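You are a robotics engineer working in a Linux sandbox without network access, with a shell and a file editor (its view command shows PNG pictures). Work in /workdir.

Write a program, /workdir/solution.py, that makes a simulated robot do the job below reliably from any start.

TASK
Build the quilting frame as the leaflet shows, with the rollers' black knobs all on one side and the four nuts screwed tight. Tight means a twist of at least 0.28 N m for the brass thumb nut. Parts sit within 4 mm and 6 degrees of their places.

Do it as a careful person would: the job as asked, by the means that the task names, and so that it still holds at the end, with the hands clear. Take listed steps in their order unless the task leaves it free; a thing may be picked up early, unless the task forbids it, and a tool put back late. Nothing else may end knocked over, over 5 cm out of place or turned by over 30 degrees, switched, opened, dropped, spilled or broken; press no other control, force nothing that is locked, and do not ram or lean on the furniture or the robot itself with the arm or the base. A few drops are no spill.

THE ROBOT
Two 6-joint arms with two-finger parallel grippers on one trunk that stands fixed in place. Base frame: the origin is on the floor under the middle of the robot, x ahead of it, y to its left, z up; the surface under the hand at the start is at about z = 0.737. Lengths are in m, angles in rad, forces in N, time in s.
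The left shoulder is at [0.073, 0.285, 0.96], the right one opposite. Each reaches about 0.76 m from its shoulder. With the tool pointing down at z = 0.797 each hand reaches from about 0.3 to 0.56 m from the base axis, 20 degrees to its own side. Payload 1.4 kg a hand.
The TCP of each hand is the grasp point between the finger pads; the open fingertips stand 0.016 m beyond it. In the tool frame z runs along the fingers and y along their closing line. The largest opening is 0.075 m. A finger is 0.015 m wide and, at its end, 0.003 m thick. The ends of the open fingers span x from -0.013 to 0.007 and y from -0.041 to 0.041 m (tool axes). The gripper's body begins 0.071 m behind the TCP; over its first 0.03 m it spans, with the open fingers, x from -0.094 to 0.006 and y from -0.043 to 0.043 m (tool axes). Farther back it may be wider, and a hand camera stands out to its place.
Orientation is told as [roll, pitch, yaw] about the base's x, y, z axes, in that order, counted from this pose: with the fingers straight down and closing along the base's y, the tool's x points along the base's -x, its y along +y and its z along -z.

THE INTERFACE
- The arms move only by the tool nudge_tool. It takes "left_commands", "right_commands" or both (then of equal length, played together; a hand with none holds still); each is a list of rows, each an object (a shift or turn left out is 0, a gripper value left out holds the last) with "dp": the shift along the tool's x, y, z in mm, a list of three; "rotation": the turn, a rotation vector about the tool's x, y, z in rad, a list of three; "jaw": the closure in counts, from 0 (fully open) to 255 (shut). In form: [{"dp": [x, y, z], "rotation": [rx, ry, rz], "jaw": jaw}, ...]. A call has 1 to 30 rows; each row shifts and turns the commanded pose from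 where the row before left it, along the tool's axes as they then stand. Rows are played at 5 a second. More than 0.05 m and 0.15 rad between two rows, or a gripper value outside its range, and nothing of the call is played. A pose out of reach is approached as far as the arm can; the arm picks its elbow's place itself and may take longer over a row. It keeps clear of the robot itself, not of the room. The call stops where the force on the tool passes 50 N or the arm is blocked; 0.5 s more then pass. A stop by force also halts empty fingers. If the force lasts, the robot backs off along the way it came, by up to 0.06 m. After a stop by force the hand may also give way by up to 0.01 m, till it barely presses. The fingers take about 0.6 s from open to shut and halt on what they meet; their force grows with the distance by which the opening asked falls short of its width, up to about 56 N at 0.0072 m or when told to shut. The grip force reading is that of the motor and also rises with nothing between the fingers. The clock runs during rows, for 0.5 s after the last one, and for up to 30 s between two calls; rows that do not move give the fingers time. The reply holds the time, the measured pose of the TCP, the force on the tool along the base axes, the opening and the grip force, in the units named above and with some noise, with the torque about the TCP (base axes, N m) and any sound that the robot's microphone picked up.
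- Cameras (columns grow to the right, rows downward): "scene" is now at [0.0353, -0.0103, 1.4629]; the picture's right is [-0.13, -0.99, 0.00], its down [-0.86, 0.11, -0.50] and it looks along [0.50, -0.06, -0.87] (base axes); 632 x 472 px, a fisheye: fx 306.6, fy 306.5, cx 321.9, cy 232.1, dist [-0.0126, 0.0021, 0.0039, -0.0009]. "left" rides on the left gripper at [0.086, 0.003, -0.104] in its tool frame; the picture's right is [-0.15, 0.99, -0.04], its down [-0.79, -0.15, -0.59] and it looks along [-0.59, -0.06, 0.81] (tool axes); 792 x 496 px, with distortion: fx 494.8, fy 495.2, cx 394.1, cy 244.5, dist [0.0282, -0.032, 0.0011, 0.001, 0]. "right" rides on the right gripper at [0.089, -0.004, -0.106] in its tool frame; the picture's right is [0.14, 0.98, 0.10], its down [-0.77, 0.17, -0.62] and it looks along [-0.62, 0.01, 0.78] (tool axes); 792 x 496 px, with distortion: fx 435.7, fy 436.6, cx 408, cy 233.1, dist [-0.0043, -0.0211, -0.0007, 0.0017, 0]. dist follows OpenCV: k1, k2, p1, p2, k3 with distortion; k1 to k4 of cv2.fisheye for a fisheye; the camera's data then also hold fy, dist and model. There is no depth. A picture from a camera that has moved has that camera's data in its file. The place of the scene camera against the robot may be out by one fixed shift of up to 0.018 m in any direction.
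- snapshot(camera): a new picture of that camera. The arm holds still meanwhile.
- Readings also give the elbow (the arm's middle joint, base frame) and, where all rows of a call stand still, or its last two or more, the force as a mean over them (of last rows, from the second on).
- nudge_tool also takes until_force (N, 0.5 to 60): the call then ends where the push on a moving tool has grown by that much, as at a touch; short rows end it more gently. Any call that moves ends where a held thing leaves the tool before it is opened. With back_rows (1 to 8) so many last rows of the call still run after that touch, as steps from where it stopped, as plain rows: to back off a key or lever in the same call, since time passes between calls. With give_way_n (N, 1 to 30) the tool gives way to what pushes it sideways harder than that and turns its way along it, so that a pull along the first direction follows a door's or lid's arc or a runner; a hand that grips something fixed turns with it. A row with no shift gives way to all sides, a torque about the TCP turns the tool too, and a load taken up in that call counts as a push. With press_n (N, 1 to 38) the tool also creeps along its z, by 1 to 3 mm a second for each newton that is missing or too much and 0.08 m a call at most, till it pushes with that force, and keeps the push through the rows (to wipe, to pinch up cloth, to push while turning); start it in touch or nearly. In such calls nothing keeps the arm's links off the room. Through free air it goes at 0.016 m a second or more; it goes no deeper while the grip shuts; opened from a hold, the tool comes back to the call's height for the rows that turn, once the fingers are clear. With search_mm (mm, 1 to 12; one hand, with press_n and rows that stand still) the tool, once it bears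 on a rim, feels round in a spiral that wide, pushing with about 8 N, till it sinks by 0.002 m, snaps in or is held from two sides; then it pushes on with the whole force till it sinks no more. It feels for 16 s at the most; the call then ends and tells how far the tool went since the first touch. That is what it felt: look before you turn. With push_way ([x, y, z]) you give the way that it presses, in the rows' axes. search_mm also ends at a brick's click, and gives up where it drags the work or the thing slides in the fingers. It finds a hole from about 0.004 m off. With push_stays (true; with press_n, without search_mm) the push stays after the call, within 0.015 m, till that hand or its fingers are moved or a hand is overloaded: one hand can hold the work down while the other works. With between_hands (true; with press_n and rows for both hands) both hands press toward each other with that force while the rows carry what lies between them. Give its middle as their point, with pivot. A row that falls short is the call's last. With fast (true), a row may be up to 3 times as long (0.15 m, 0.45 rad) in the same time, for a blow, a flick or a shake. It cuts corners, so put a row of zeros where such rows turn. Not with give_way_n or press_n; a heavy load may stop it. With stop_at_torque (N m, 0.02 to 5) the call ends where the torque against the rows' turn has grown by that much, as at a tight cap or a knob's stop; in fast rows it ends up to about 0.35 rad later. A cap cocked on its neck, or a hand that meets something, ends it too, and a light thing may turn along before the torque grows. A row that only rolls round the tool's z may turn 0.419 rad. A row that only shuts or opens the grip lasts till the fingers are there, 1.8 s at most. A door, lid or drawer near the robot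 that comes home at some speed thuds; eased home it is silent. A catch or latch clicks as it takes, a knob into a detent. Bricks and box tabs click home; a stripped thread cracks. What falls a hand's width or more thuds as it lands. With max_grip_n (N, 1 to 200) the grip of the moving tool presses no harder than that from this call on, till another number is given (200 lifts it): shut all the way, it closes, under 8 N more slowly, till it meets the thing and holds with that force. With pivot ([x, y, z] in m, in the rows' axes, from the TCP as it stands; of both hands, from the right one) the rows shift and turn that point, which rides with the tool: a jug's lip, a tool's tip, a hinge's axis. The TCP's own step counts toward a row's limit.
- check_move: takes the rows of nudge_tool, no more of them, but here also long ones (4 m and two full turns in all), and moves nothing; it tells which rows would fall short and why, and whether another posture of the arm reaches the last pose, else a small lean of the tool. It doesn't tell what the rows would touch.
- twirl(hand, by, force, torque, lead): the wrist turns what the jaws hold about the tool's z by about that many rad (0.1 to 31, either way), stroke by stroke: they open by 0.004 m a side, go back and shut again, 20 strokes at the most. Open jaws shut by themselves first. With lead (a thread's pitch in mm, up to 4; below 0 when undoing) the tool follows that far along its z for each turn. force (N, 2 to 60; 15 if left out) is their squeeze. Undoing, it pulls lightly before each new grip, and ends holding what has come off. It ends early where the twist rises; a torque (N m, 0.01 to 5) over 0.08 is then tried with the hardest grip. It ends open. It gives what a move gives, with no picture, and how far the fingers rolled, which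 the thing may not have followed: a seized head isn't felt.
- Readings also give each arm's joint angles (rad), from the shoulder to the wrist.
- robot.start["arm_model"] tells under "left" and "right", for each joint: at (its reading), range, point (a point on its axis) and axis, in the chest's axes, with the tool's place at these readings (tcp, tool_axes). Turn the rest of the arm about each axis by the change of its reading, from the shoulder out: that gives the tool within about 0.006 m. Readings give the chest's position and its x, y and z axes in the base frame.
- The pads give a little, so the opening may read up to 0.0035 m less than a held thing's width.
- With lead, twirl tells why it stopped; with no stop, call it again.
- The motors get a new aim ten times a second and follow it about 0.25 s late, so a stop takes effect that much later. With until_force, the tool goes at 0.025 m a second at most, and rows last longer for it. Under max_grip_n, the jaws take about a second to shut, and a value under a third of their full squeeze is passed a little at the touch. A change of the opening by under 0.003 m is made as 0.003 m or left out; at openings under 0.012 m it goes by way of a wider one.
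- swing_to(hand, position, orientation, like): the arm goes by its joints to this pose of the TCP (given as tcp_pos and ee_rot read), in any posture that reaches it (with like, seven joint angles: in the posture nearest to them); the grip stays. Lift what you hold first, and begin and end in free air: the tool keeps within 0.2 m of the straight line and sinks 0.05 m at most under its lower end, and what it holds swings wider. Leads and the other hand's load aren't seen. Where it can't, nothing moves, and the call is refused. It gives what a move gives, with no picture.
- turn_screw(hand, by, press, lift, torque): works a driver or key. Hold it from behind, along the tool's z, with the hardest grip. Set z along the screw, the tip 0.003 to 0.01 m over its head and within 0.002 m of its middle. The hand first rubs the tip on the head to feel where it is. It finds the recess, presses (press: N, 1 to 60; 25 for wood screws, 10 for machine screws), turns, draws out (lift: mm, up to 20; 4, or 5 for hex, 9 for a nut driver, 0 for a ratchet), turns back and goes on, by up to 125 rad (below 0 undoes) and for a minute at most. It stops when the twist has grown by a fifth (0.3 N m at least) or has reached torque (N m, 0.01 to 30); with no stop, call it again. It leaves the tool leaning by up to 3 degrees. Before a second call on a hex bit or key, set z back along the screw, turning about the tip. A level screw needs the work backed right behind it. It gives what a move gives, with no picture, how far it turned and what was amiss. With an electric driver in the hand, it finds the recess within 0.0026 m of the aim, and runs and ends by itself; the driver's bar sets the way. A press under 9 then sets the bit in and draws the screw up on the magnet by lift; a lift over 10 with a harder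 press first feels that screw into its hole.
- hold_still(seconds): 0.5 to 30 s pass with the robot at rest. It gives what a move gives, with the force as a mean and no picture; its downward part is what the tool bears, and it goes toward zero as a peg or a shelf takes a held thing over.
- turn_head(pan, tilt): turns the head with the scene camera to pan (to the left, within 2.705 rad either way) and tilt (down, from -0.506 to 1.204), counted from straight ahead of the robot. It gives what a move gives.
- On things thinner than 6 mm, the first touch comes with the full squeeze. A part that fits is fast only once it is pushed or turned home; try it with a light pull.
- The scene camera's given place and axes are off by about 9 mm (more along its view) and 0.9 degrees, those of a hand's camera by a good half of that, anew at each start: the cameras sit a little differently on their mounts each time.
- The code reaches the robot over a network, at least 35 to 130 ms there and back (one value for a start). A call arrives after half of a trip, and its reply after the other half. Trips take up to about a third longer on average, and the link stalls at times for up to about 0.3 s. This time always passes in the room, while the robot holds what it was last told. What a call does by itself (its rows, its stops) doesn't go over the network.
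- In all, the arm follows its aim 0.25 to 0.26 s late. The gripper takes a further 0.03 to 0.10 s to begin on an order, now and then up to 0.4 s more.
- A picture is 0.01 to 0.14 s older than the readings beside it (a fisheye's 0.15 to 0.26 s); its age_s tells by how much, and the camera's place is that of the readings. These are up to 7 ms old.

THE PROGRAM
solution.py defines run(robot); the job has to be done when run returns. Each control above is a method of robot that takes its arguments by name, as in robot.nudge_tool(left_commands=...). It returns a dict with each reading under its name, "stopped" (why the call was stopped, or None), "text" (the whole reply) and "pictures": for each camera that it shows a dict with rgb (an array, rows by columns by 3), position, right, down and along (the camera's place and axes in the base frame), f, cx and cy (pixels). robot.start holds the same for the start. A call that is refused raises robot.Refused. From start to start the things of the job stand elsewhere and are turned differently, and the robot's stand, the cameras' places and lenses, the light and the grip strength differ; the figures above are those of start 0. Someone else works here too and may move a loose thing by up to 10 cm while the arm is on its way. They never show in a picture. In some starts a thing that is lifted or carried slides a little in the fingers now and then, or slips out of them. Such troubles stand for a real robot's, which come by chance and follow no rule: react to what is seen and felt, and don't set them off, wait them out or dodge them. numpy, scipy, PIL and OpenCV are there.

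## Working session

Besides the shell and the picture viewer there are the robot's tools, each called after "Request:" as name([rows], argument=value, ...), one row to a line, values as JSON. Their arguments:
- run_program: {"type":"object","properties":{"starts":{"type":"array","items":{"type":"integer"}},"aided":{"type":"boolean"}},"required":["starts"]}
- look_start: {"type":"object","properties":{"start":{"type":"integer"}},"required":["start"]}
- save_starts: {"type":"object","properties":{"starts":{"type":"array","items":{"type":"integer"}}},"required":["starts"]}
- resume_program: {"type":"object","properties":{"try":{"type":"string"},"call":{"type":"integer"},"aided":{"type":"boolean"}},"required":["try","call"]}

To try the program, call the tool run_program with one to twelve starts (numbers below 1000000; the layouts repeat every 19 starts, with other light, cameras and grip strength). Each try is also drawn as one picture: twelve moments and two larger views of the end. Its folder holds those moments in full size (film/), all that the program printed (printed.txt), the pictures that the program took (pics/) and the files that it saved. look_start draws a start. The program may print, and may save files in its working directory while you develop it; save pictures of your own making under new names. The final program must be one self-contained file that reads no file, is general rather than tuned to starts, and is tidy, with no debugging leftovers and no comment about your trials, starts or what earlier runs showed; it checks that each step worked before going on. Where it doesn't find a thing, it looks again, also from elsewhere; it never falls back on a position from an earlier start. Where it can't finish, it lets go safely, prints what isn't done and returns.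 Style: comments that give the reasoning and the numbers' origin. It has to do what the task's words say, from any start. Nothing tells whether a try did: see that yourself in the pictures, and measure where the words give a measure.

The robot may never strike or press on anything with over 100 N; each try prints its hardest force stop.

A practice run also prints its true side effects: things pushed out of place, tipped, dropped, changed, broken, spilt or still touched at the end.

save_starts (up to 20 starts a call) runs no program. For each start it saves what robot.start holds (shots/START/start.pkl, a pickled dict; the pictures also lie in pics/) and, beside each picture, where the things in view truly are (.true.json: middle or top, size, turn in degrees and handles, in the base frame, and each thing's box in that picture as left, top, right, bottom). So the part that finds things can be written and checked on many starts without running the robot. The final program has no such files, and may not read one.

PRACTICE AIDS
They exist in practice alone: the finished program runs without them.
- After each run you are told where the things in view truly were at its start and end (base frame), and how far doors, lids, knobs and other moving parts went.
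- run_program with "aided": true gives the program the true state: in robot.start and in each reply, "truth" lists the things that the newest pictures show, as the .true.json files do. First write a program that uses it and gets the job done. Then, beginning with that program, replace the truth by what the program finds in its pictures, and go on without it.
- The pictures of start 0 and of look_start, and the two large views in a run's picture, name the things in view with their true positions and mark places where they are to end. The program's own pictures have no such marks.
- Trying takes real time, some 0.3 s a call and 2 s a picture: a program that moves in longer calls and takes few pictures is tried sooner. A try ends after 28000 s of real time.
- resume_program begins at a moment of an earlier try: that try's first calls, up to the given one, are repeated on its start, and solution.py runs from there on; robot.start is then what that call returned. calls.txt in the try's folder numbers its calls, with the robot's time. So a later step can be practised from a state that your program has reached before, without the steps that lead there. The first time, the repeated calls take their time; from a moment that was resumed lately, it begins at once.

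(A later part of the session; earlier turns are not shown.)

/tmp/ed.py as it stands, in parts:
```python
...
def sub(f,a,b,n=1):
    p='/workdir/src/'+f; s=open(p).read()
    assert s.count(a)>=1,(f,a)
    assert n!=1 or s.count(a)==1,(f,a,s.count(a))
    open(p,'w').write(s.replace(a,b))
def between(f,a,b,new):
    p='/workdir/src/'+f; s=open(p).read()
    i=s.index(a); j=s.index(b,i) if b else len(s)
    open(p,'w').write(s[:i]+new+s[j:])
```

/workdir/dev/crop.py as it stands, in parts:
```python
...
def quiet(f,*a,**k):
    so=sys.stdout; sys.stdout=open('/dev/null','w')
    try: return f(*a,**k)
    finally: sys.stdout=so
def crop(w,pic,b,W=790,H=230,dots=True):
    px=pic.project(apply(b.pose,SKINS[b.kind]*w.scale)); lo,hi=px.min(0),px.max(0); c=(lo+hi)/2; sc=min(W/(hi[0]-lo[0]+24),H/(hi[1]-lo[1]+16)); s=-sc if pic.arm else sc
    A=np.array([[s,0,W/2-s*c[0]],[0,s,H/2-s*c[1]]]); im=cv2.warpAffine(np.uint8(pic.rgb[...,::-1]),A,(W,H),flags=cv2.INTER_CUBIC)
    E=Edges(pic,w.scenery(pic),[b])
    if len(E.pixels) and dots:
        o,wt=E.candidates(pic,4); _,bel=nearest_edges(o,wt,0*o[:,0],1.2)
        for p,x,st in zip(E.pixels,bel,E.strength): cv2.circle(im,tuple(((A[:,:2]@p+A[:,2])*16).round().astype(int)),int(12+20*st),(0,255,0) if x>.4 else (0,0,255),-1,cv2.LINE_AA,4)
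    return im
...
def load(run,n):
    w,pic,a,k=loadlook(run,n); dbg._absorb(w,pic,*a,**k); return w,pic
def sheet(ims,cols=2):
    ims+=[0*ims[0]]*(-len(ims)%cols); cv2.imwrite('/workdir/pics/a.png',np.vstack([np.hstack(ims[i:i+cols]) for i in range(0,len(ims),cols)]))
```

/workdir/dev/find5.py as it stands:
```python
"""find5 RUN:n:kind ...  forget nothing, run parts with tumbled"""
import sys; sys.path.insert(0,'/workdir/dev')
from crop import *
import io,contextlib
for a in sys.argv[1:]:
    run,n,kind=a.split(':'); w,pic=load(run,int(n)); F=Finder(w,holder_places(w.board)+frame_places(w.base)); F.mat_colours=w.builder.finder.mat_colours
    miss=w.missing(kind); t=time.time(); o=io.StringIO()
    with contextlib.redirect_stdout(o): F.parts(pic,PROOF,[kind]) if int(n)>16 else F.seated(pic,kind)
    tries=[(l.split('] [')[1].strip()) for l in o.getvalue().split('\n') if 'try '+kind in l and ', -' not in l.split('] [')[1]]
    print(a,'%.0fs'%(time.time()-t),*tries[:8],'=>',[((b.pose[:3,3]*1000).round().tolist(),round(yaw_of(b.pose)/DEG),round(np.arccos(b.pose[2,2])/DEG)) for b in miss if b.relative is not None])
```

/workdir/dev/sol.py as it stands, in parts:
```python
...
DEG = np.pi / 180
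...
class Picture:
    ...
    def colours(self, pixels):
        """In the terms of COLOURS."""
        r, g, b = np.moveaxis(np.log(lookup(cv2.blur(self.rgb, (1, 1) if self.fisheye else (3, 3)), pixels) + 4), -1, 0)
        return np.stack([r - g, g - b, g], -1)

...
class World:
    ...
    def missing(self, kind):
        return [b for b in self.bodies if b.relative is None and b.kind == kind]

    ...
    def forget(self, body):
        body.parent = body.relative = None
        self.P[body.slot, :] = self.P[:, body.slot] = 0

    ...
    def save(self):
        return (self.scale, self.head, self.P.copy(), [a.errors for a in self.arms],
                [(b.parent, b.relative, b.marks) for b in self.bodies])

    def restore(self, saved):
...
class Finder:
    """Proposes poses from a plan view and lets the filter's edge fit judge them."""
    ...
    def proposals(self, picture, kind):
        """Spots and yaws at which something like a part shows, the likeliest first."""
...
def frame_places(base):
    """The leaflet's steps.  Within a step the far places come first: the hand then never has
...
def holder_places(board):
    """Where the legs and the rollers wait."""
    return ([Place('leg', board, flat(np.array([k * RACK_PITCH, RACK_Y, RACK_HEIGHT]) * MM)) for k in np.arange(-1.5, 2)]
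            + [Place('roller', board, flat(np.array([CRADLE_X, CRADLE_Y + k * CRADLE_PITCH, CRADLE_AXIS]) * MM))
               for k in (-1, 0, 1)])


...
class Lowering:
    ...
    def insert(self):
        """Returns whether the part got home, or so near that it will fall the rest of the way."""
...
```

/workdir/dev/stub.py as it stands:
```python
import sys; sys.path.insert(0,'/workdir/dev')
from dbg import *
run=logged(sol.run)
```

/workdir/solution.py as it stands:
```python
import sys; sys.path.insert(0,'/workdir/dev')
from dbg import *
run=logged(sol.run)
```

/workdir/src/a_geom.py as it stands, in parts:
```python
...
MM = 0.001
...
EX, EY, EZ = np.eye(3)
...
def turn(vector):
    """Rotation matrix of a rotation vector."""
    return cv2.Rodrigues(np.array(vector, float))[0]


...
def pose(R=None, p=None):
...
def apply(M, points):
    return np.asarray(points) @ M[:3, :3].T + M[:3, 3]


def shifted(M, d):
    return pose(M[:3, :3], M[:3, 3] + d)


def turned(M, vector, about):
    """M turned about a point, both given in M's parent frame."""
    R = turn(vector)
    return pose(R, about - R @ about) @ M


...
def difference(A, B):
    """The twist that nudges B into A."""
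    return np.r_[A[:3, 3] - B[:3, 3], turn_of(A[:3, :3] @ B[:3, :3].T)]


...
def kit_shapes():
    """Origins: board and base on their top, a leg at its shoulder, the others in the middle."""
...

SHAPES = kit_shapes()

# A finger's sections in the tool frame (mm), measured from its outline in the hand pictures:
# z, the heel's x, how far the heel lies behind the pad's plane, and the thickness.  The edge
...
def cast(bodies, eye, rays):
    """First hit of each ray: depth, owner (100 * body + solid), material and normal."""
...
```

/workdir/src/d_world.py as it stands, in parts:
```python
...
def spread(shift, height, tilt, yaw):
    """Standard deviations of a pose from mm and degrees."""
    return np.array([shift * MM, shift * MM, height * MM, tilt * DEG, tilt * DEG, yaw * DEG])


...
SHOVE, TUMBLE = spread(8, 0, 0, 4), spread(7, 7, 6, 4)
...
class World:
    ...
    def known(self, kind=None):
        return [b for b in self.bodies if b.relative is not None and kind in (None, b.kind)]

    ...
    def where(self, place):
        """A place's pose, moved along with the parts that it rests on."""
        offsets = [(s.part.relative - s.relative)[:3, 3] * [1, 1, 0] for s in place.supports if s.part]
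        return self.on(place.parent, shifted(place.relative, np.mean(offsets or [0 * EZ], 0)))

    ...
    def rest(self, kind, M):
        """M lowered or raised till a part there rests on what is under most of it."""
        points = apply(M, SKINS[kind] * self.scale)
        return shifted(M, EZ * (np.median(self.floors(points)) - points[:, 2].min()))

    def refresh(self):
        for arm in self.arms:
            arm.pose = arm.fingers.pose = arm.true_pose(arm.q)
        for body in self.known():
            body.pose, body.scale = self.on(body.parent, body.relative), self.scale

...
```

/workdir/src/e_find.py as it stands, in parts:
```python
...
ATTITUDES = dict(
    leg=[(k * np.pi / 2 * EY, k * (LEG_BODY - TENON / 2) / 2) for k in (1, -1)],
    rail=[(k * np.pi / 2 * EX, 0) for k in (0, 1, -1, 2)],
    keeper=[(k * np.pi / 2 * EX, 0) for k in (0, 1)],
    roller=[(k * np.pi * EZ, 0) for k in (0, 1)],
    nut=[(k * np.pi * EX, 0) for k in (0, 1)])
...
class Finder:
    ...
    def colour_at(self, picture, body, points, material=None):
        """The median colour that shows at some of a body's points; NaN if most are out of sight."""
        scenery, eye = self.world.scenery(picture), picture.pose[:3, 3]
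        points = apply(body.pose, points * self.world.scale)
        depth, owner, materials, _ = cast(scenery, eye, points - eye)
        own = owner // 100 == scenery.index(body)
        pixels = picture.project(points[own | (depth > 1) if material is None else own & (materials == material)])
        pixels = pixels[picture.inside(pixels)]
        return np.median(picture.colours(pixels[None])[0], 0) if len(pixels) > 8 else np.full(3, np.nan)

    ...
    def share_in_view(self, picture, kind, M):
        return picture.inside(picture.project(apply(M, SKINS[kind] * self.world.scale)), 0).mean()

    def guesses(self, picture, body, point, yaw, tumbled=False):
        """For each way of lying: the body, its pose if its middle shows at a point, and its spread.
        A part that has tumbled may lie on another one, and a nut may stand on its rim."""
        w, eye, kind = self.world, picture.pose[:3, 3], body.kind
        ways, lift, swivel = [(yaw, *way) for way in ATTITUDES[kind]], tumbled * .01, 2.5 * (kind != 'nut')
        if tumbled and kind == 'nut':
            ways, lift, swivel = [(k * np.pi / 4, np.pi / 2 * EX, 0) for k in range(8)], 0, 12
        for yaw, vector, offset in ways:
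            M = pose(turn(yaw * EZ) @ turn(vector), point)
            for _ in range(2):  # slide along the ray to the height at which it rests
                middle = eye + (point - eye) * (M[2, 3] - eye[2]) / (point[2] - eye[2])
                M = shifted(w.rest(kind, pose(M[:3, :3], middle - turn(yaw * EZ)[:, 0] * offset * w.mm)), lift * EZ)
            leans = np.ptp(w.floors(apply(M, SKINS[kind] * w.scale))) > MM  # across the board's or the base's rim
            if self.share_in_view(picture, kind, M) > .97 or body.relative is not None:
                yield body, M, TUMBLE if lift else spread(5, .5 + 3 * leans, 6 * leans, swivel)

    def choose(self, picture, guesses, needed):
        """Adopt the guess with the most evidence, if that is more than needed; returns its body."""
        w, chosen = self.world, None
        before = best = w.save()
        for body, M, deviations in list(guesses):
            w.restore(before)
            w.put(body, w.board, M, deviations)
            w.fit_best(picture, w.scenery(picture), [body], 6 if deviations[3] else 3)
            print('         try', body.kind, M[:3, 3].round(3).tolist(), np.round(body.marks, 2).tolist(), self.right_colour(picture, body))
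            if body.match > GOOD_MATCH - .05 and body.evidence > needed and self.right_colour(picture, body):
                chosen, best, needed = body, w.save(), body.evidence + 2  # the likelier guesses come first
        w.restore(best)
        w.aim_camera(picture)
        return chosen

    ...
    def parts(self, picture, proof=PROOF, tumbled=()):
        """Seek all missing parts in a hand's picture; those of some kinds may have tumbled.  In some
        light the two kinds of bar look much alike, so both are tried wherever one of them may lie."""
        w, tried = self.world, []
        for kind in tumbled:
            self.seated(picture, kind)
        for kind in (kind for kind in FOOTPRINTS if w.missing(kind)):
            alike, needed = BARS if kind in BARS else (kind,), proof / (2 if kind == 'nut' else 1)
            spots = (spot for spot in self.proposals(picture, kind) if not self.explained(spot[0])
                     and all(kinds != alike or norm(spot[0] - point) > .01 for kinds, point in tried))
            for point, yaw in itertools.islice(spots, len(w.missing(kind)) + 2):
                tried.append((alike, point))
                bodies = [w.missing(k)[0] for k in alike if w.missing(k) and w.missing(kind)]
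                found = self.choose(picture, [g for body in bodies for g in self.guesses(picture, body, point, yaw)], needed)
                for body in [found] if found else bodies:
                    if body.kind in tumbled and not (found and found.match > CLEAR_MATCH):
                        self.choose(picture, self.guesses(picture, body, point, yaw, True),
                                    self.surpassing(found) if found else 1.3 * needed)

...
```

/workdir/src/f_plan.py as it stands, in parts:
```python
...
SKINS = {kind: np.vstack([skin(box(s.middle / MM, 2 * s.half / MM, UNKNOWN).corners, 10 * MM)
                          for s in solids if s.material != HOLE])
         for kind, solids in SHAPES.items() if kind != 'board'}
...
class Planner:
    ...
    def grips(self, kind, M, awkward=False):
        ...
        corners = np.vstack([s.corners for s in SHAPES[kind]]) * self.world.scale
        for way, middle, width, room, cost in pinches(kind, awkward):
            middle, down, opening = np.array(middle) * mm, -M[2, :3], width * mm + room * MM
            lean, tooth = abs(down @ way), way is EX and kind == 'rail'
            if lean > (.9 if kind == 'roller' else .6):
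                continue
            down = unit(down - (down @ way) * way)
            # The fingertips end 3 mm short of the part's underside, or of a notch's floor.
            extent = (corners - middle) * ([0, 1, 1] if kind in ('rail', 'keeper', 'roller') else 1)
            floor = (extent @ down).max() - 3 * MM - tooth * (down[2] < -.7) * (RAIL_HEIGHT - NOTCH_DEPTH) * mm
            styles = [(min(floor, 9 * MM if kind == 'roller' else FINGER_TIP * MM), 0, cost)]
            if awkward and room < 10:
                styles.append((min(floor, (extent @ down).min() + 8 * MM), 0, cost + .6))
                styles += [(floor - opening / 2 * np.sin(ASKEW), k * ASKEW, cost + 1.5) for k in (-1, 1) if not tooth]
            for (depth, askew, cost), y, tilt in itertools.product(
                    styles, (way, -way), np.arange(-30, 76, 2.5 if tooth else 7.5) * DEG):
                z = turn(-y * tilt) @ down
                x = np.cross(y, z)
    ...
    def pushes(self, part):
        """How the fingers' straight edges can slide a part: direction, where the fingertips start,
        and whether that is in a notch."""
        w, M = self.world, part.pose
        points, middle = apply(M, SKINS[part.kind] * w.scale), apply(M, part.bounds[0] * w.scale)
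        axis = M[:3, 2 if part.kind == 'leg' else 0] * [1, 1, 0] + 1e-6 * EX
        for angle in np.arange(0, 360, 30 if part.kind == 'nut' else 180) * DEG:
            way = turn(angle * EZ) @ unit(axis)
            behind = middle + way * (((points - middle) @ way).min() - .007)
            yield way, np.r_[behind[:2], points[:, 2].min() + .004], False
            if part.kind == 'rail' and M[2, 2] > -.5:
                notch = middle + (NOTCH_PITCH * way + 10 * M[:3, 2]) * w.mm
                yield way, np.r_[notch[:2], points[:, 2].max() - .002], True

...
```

```bash
cd /workdir && cat > /tmp/e2.py <<'EOF'
import sys; sys.path.insert(0,'/workdir/dev')
from ed import *
sub('e_find.py','''        return np.median(picture.colours(pixels[None])[0], 0) if len(pixels) > 8 else np.full(3, np.nan)''',
'''        return np.median(picture.colours(pixels[None])[0], 0) if len(pixels) > len(points) / 4 else np.full(3, np.nan)''')
between('e_find.py','    def guesses','    def choose','''    def lying(self, picture, kind, point, yaw, attitude):
        """The pose of a part that lies on the ground, if its footprint's middle shows at a point."""
        w, eye, (vector, offset) = self.world, picture.pose[:3, 3], attitude
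        M = pose(turn(yaw * EZ) @ turn(vector), point)
        for _ in range(2):  # slide along the ray to the height at which it rests
            middle = eye + (point - eye) * (M[2, 3] - eye[2]) / (point[2] - eye[2])
            M = w.rest(kind, pose(M[:3, :3], middle - turn(yaw * EZ)[:, 0] * offset * w.mm))
        return M

    def guesses(self, picture, body, point, yaw):
        """For each way of lying: the body, its pose, and that pose's spread."""
        w, kind = self.world, body.kind
        for M in (self.lying(picture, kind, point, yaw, attitude) for attitude in ATTITUDES[kind]):
            leans = np.ptp(w.floors(apply(M, SKINS[kind] * w.scale))) > MM  # across the board's or the base's rim
            if self.share_in_view(picture, kind, M) > .9 or body.relative is not None:
                yield body, M, spread(5, .5 + 3 * leans, 6 * leans, 2.5 * (kind != 'nut'))

    def wild_guesses(self, picture, body, point, yaw):
        """The same for a part that has tumbled: a nut may stand on its rim, and a long part may
        lie on something that is known, or about a centimetre high on something that is not."""
        w, kind = self.world, body.kind
        if kind == 'nut':
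            for yaw in np.arange(8) * np.pi / 4:
                yield body, self.lying(picture, kind, point, yaw, (np.pi / 2 * EX, 0)), spread(5, .5, 3, 12)
            return
        for M in (self.lying(picture, kind, point, yaw, attitude) for attitude in ATTITUDES[kind]):
            poses = [shifted(M, .01 * EZ)]
            for slide in (0, .015, -.015):
                N = w.propped(body, shifted(M, slide * turn(yaw * EZ)[:, 0]))
                if all(abs(difference(N, other) / TUMBLE)[2:].max() > 1.5 for other in [M, *poses]):
                    poses.append(N)
            yield from ((body, N, TUMBLE) for N in poses if self.share_in_view(picture, kind, N) > .9)

''')
sub('e_find.py','''self.choose(picture, self.guesses(picture, body, point, yaw, True),''','''self.choose(picture, self.wild_guesses(picture, body, point, yaw),''')
sub('d_world.py','''    def refresh(self):''','''    def propped(self, part, M):
        """M raised and tilted till a long part there rests on the low things under it."""
        points, eye = apply(M, SKINS[part.kind] * self.scale), M[:3, 3] + 5 * EZ
        depth = cast([b for b in self.known() if b is not part], eye, points - eye)[0]
        tops, floors = eye[2] + depth * (points[:, 2] - eye[2]), self.floors(points)
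        needed = np.where(abs(tops - floors) < .045, tops, floors) - points[:, 2]
        axis, middle = M[:3, LONG_AXIS[part.kind]], points.mean(0)
        lift, slope = min(((needed - (points - middle) @ axis * slope).max(), slope) for slope in np.arange(-.6, .61, .02))
        return shifted(turned(M, np.arctan(slope) * np.cross(axis, EZ), middle), lift * EZ)

    def refresh(self):''')
sub('a_geom.py','''SHAPES = kit_shapes()
''','''SHAPES = kit_shapes()
LONG_AXIS = dict(leg=2, rail=0, roller=0, keeper=0, nut=0)
''')
sub('f_plan.py','''            extent = (corners - middle) * ([0, 1, 1] if kind in ('rail', 'keeper', 'roller') else 1)
''','''            extent = corners - middle
            if kind != 'nut' and abs(down[LONG_AXIS[kind]]) < .7:
                extent[:, LONG_AXIS[kind]] = 0
''')
sub('f_plan.py','''M[:3, 2 if part.kind == 'leg' else 0] * [1, 1, 0]''','''M[:3, LONG_AXIS[part.kind]] * [1, 1, 0]''')
EOF
python /tmp/e2.py && dev/build.sh && grep -n "try roller\|try nut" runs/029_start142/log.txt | head -2; ls runs/029_start142/dbg/*.pkl | tail -30 | xargs -n1 basename | tr '\n' ' '; history | tail -1; python dev/find5.py 032_start118:235:leg 032_start118:351:leg 032_start118:355:leg | cut -c1-400
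```

```text
5:         try roller [0.51, 0.37] [0.85, 95.25, 22.78] True
6:         try roller [0.51, 0.37] [0.83, 68.71, 20.22] True
1359.pkl 1361.pkl 1363.pkl 1365.pkl 1369.pkl 1372.pkl 1375.pkl 1386.pkl 1396.pkl 1406.pkl 1416.pkl 1428.pkl 1439.pkl 1449.pkl 1459.pkl 1466.pkl 1471.pkl 1480.pkl 1492.pkl 1497.pkl 1506.pkl 1528.pkl 1537.pkl 1542.pkl 1551.pkl 1573.pkl 1582.pkl 1587.pkl 1596.pkl 1608.pkl 032_start118:235:leg 5s => []
032_start118:351:leg 6s 0.72, 32.04, 8.17] True => []
032_start118:355:leg 3s 0.0, 0.0, 0.0] False 0.0, 0.0, 0.0] False 0.45, 10.35, 4.28] True 0.49, 7.5, 4.74] True => []
```

```bash
cd /workdir && grep -v "^  look\|^         try" runs/032_start142/log.txt | cut -c1-150 | sed -n '/TAKE roller 6/,$p' | tr -s ' ' | tr '\n' ';' | sed 's/TAKE/\nTAKE/g; s/SCREW/\nSCREW/g' | sed -E 's/([0-9]\.[0-9]{2})[0-9]+/\1/g' | cut -c1-700
```

```text
TAKE roller 6 left True 15.00 0.02; dip 10.2; lower 1.2 -1.3; lower -3.0 -1.5; seen -1.1; sits [-0. 0. -1.1 1.9 -0. -0. ] 0.85;
TAKE roller 7 left True 15.00 0.02; dip 8.9; lower -0.1 -1.4; lower -3.0 -1.4; seen -0.5; sits [-1. -0.1 -0.5 0.6 0. -0. ] 0.87;
TAKE roller 8 left True 15.00 0.02; dip 7.2; lower -1.8 -0.3; lower -3.0 -1.4; seen 0.0; sits [-1.2 0.1 -0.6 2.1 0.1 -0. ] 0.83;
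TAKE keeper 9 right False 45.00 0.01; lower 16.3 12.2; lower 3.2 1.8; lower -3.0 -2.2;
TAKE keeper 9 left True 15.00 0.01; dip 20.0; wiggled 13.1; lower 4.1 4.3; lower -3.0 1.5; seen 1.2; sits [-0.3 0.5 0.1 0.3 -3.1 -0. ] 0.75;
TAKE keeper 10 right False 22.50 0.01; lower 6.5 9.3; lower 0.3 1.6; lower -3.0 -1.5;
TAKE keeper 10 right True 30.00 0.01; dip 19.3; wiggled 7.4; lower -1.6 -0.8; lower -3.0 -0.5; seen 0.7; sits [ 0. 0.7 0.7 -1.1 -3.3 -0. ] 0.64;
TAKE nut 11 left True 30.00 0.02; dip 2.4; wiggled -1.3; lower -3.0 -1.9; seen -1.3; sits [-0. 1.1 0.1 -0.6 2.6 0. ] 0.84;
SCREW left [ 45. 52.3 -67.7] 0.00; stroke 0 6.7 6.8; stroke 1 6.4 6.3; stroke 2 6.0 5.9; stroke 3 5.6 5.5; stroke 4 5.2 5.1; stroke 5 4.8 4.7; stroke 6 4.5 4.3; stroke 7 4.1 3.8; stroke 8 3.8 3.4; stroke 9 3.4 3.0; stroke 10 3.0 2.6; stroke 11 2.6 2.2; stroke 12 2.2 1.8; stroke 13 1.8 1.3; stroke 14 1.5 0.9; stroke 15 1.1 0.5; stroke 16 0.6 0.1; stroke 17 0.2 -0.3; stroke 18 0.0 -0.5;
TAKE nut 12 right True 45.00 0.02; dip 0.1; lower -3.0 -0.8; seen -0.3; sits [-0.2 0. 0.1 2.4 0.9 -0. ] 0.81;
SCREW right [ 50. 67. -13.] 0.00; stroke 0 6.5 6.6; stroke 1 6.3 6.3; stroke 2 6.0 6.0; stroke 3 5.7 5.8; stroke 4 5.4 5.5; stroke 5 5.2 5.2; stroke 6 4.9 4.9; stroke 7 4.6 4.7; stroke 8 4.4 4.4; stroke 9 4.1 4.1; stroke 10 3.8 3.8; stroke 11 3.6 3.5; stroke 12 3.4 3.3; stroke 13 3.1 3.0; stroke 14 2.8 2.7; stroke 15 2.6 2.4; stroke 16 2.3 2.2; stroke 17 2.0 1.9; stroke 18 1.7 1.6; stroke 19 1.4 1.3; stroke 20 1.1 1.0; stroke 21 0.9 0.8; stroke 22 0.7 0.5; stroke 23 0.4 0.2; stroke 24 0.2 -0.0; stroke 25 0.0 -0.3;
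TAKE nut 13 left True 30.00 0.02; dip 0.5; lower -3.0 -0.8; seen -0.0; sits [-0.4 0.2 0. 0.3 -2.1 -0. ] 0.85;
SCREW left [ 10. 90.1 -109.9] 0.00; stroke 0 6.7 5.9; stroke 1 6.4 5.2; stroke 2 5.7 4.5; stroke 3 4.9 3.9; stroke 4 4.3 3.2; stroke 5 3.7 2.5; stroke 6 3.4 1.8; stroke 7 3.0 1.1; stroke 8 2.4 0.4; stroke 9 1.8 -0.3; stroke 10 1.2 -1.0; #972 nudge_tool: stopped in row 24 (left hand): the held thing left the tool; the commanded pose is now the measured one stopped in row 24 (left ha;Trying again, as the left arm stopped: stopped in row 24 (left hand): the held thing left the tool; the commanded pose is now the measured one.;
SCREW left [ 10. 90.1 -109.9] 0.00; stroke 0 0.1 0.2; stroke 1 0.0 -0.0;
TAKE nut 14 left True 30.00 0.02; dip -1.3; lower -3.0 -1.2; seen 0.2; sits [ 0.5 0.1 0. 3.7 -2.8 -0. ] 0.87;
SCREW left [ 40. 31.3 -108.7] 0.00; stroke 0 6.7 6.7; stroke 1 6.2 6.3; stroke 2 5.8 5.8; stroke 3 5.3 5.3; stroke 4 4.9 4.8; stroke 5 4.4 4.3; stroke 6 4.0 3.8; stroke 7 3.5 3.3; stroke 8 3.1 2.9; stroke 9 2.6 2.4; stroke 10 2.1 1.9; stroke 11 1.7 1.4; stroke 12 1.2 0.9; stroke 13 0.7 0.4; stroke 14 0.3 -0.1; stroke 15 0.1 -0.3; stroke 16 0.0 -0.6;
SCREW left [ 45. 47.2 -62.8] 5.50e-05; twist 40 0.16 [0.0, 0.03, 0.03, 0.07, 0.05, 0.08, 0.16, 0.25, 0.35, 0.22, 0.39] gap 0.1; twist 200 0.16 [0.0, 0.42, 0.47] gap 0.1;
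SCREW left [ 55. -10.9 -70.9] 0.00; twist 40 0.16 [0.0, 0.01, 0.04, 0.04, 0.0, -0.02, 0.05, 0.04, 0.02, -0.01, 0.04] gap 0.6; twist 200 0.16 [0.0, 0.22, 0.36, 0.47, 0.54] gap -0.1;
SCREW left [ 10. 90.3 -109.7] -0.00; twist 40 0.14 [0.0, 0.17, 0.22, 0.31, 0.39, 0.29, 0.25, 0.28, 0.35, 0.43, 0.28] gap -0.4; twist 200 0.14 [0.0, 0.39, 0.55, 0.48] gap -0.4;
SCREW right [ 35. 105.1 -34.9] 0.00; twist 40 0.16 [0.0, 0.19, 0.26, 0.37, 0.41, 0.35, 0.29, 0.26, 0.34, 0.4, 0.37] gap -0.1; twist 200 0.16 [0.0, 0.5, 0.58] gap -0.1;The frame is built and its four nuts are tight.;
```

```bash
cd /workdir && grep -c "wild_guesses" src/e_find.py dev/sol.py && cat > /tmp/t3.py <<'EOF'
import sys; sys.path.insert(0,'/workdir/dev')
from crop import *
import io,contextlib
ims=[]
for n in (235,351):
    w,pic=load('032_start118',n); F=Finder(w,holder_places(w.board)+frame_places(w.base)); F.mat_colours=w.builder.finder.mat_colours
    b=w.missing('leg')[0]
    pr=F.proposals(pic,'leg'); print([((p*1000).round().tolist(),round(y/DEG)) for p,y in pr[:5]])
    p,y=pr[0]
    for at in ATTITUDES['leg']:
        M=F.lying(pic,'leg',p,y,at); print(' flat',M[:3,3]*1000,M[:3,2],F.share_in_view(pic,'leg',M))
    for g in F.wild_guesses(pic,b,p,y):
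        print(g[1][:3,3]*1000,g[1][:3,2]*10,end=''); s=w.save(); F.choose(pic,[g],-99)
        if b.relative is not None: print('      ->',b.pose[:3,3]*1000,b.pose[:3,2]*10); ims.append(crop(w,pic,b,300,400))
        w.restore(s)
sheet(ims,4)
EOF
python /tmp/t3.py
```

```text
src/e_find.py:2
dev/sol.py:2
[([379.0, -379.0, 758.0], 26), ([421.0, -381.0, 758.0], 154), ([357.0, -465.0, 758.0], 115), ([355.0, -431.0, 758.0], 109), ([757.0, 41.0, 758.0], 83)]
 flat [ 354.9 -392.1  753.4] [0.9 0.4 0. ] 0.963855421686747
 flat [ 407.3 -367.   753.4] [-0.9 -0.4  0. ] 0.8614457831325302
[ 354.9 -392.1  763.4] [9.  4.3 0. ]         try leg [0.355, -0.392, 0.763] [0.31, 33.55, -22.03] True
[([379.0, -381.0, 758.0], 32), ([419.0, -379.0, 758.0], 154), ([357.0, -439.0, 758.0], 109), ([755.0, 41.0, 758.0], 83), ([359.0, -467.0, 758.0], 116)]
 flat [ 356.2 -396.7  753.6] [0.8 0.5 0. ] 0.9698795180722891
 flat [ 405.3 -365.9  753.6] [-0.8 -0.5  0. ] 0.8795180722891566
[ 356.2 -396.7  763.6] [8.5 5.3 0. ]         try leg [0.356, -0.397, 0.764] [0.23, 27.4, -24.79] True
[ 405.3 -365.9  763.6] [-8.5 -5.3  0. ]         try leg [0.405, -0.366, 0.764] [0.47, 25.7, -5.45] TrueTraceback (most recent call last):
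  File "/tmp/t3.py", line 16, in <module>
    sheet(ims,4)
    ~~~~~^^^^^^^
  File "/workdir/dev/crop.py", line 25, in sheet
    ims+=[0*ims[0]]*(-len(ims)%cols); cv2.imwrite('/workdir/pics/a.png',np.vstack([np.hstack(ims[i:i+cols]) for i in range(0,len(ims),cols)]))
            ~~~^^^
IndexError: list index out of range
```

```bash
cd /workdir && cat > /tmp/t4.py <<'EOF'
import sys; sys.path.insert(0,'/workdir/dev')
from crop import *
w,pic=load('032_start118',235); F=w.builder.finder
for kind in ('rail','keeper','nut'):
    b=min(w.known(kind),key=lambda b:b.pose[1,3]); M=b.pose; w.forget(b)
    quiet(F.parts,pic,PROOF,[kind,'roller']); print(kind,b.relative is not None and difference(b.pose,M)*1000)
for kind in ('rail','keeper','nut','roller'): print(kind,len(list(F.wild_guesses(pic,w.known(kind)[0],np.array([.56,-.33,.76]),.3))))
EOF
python /tmp/t4.py; rm -rf runs/02[1-3]_*/dbg/*.jpg runs/02[1-8]_*/pics; cp dev/stub.py solution.py
```

```text
rail [ 0.   0.2 -0.2 -0.   0.   1. ]
keeper False
nut False
rail 4
keeper 2
nut 8
roller 2
```

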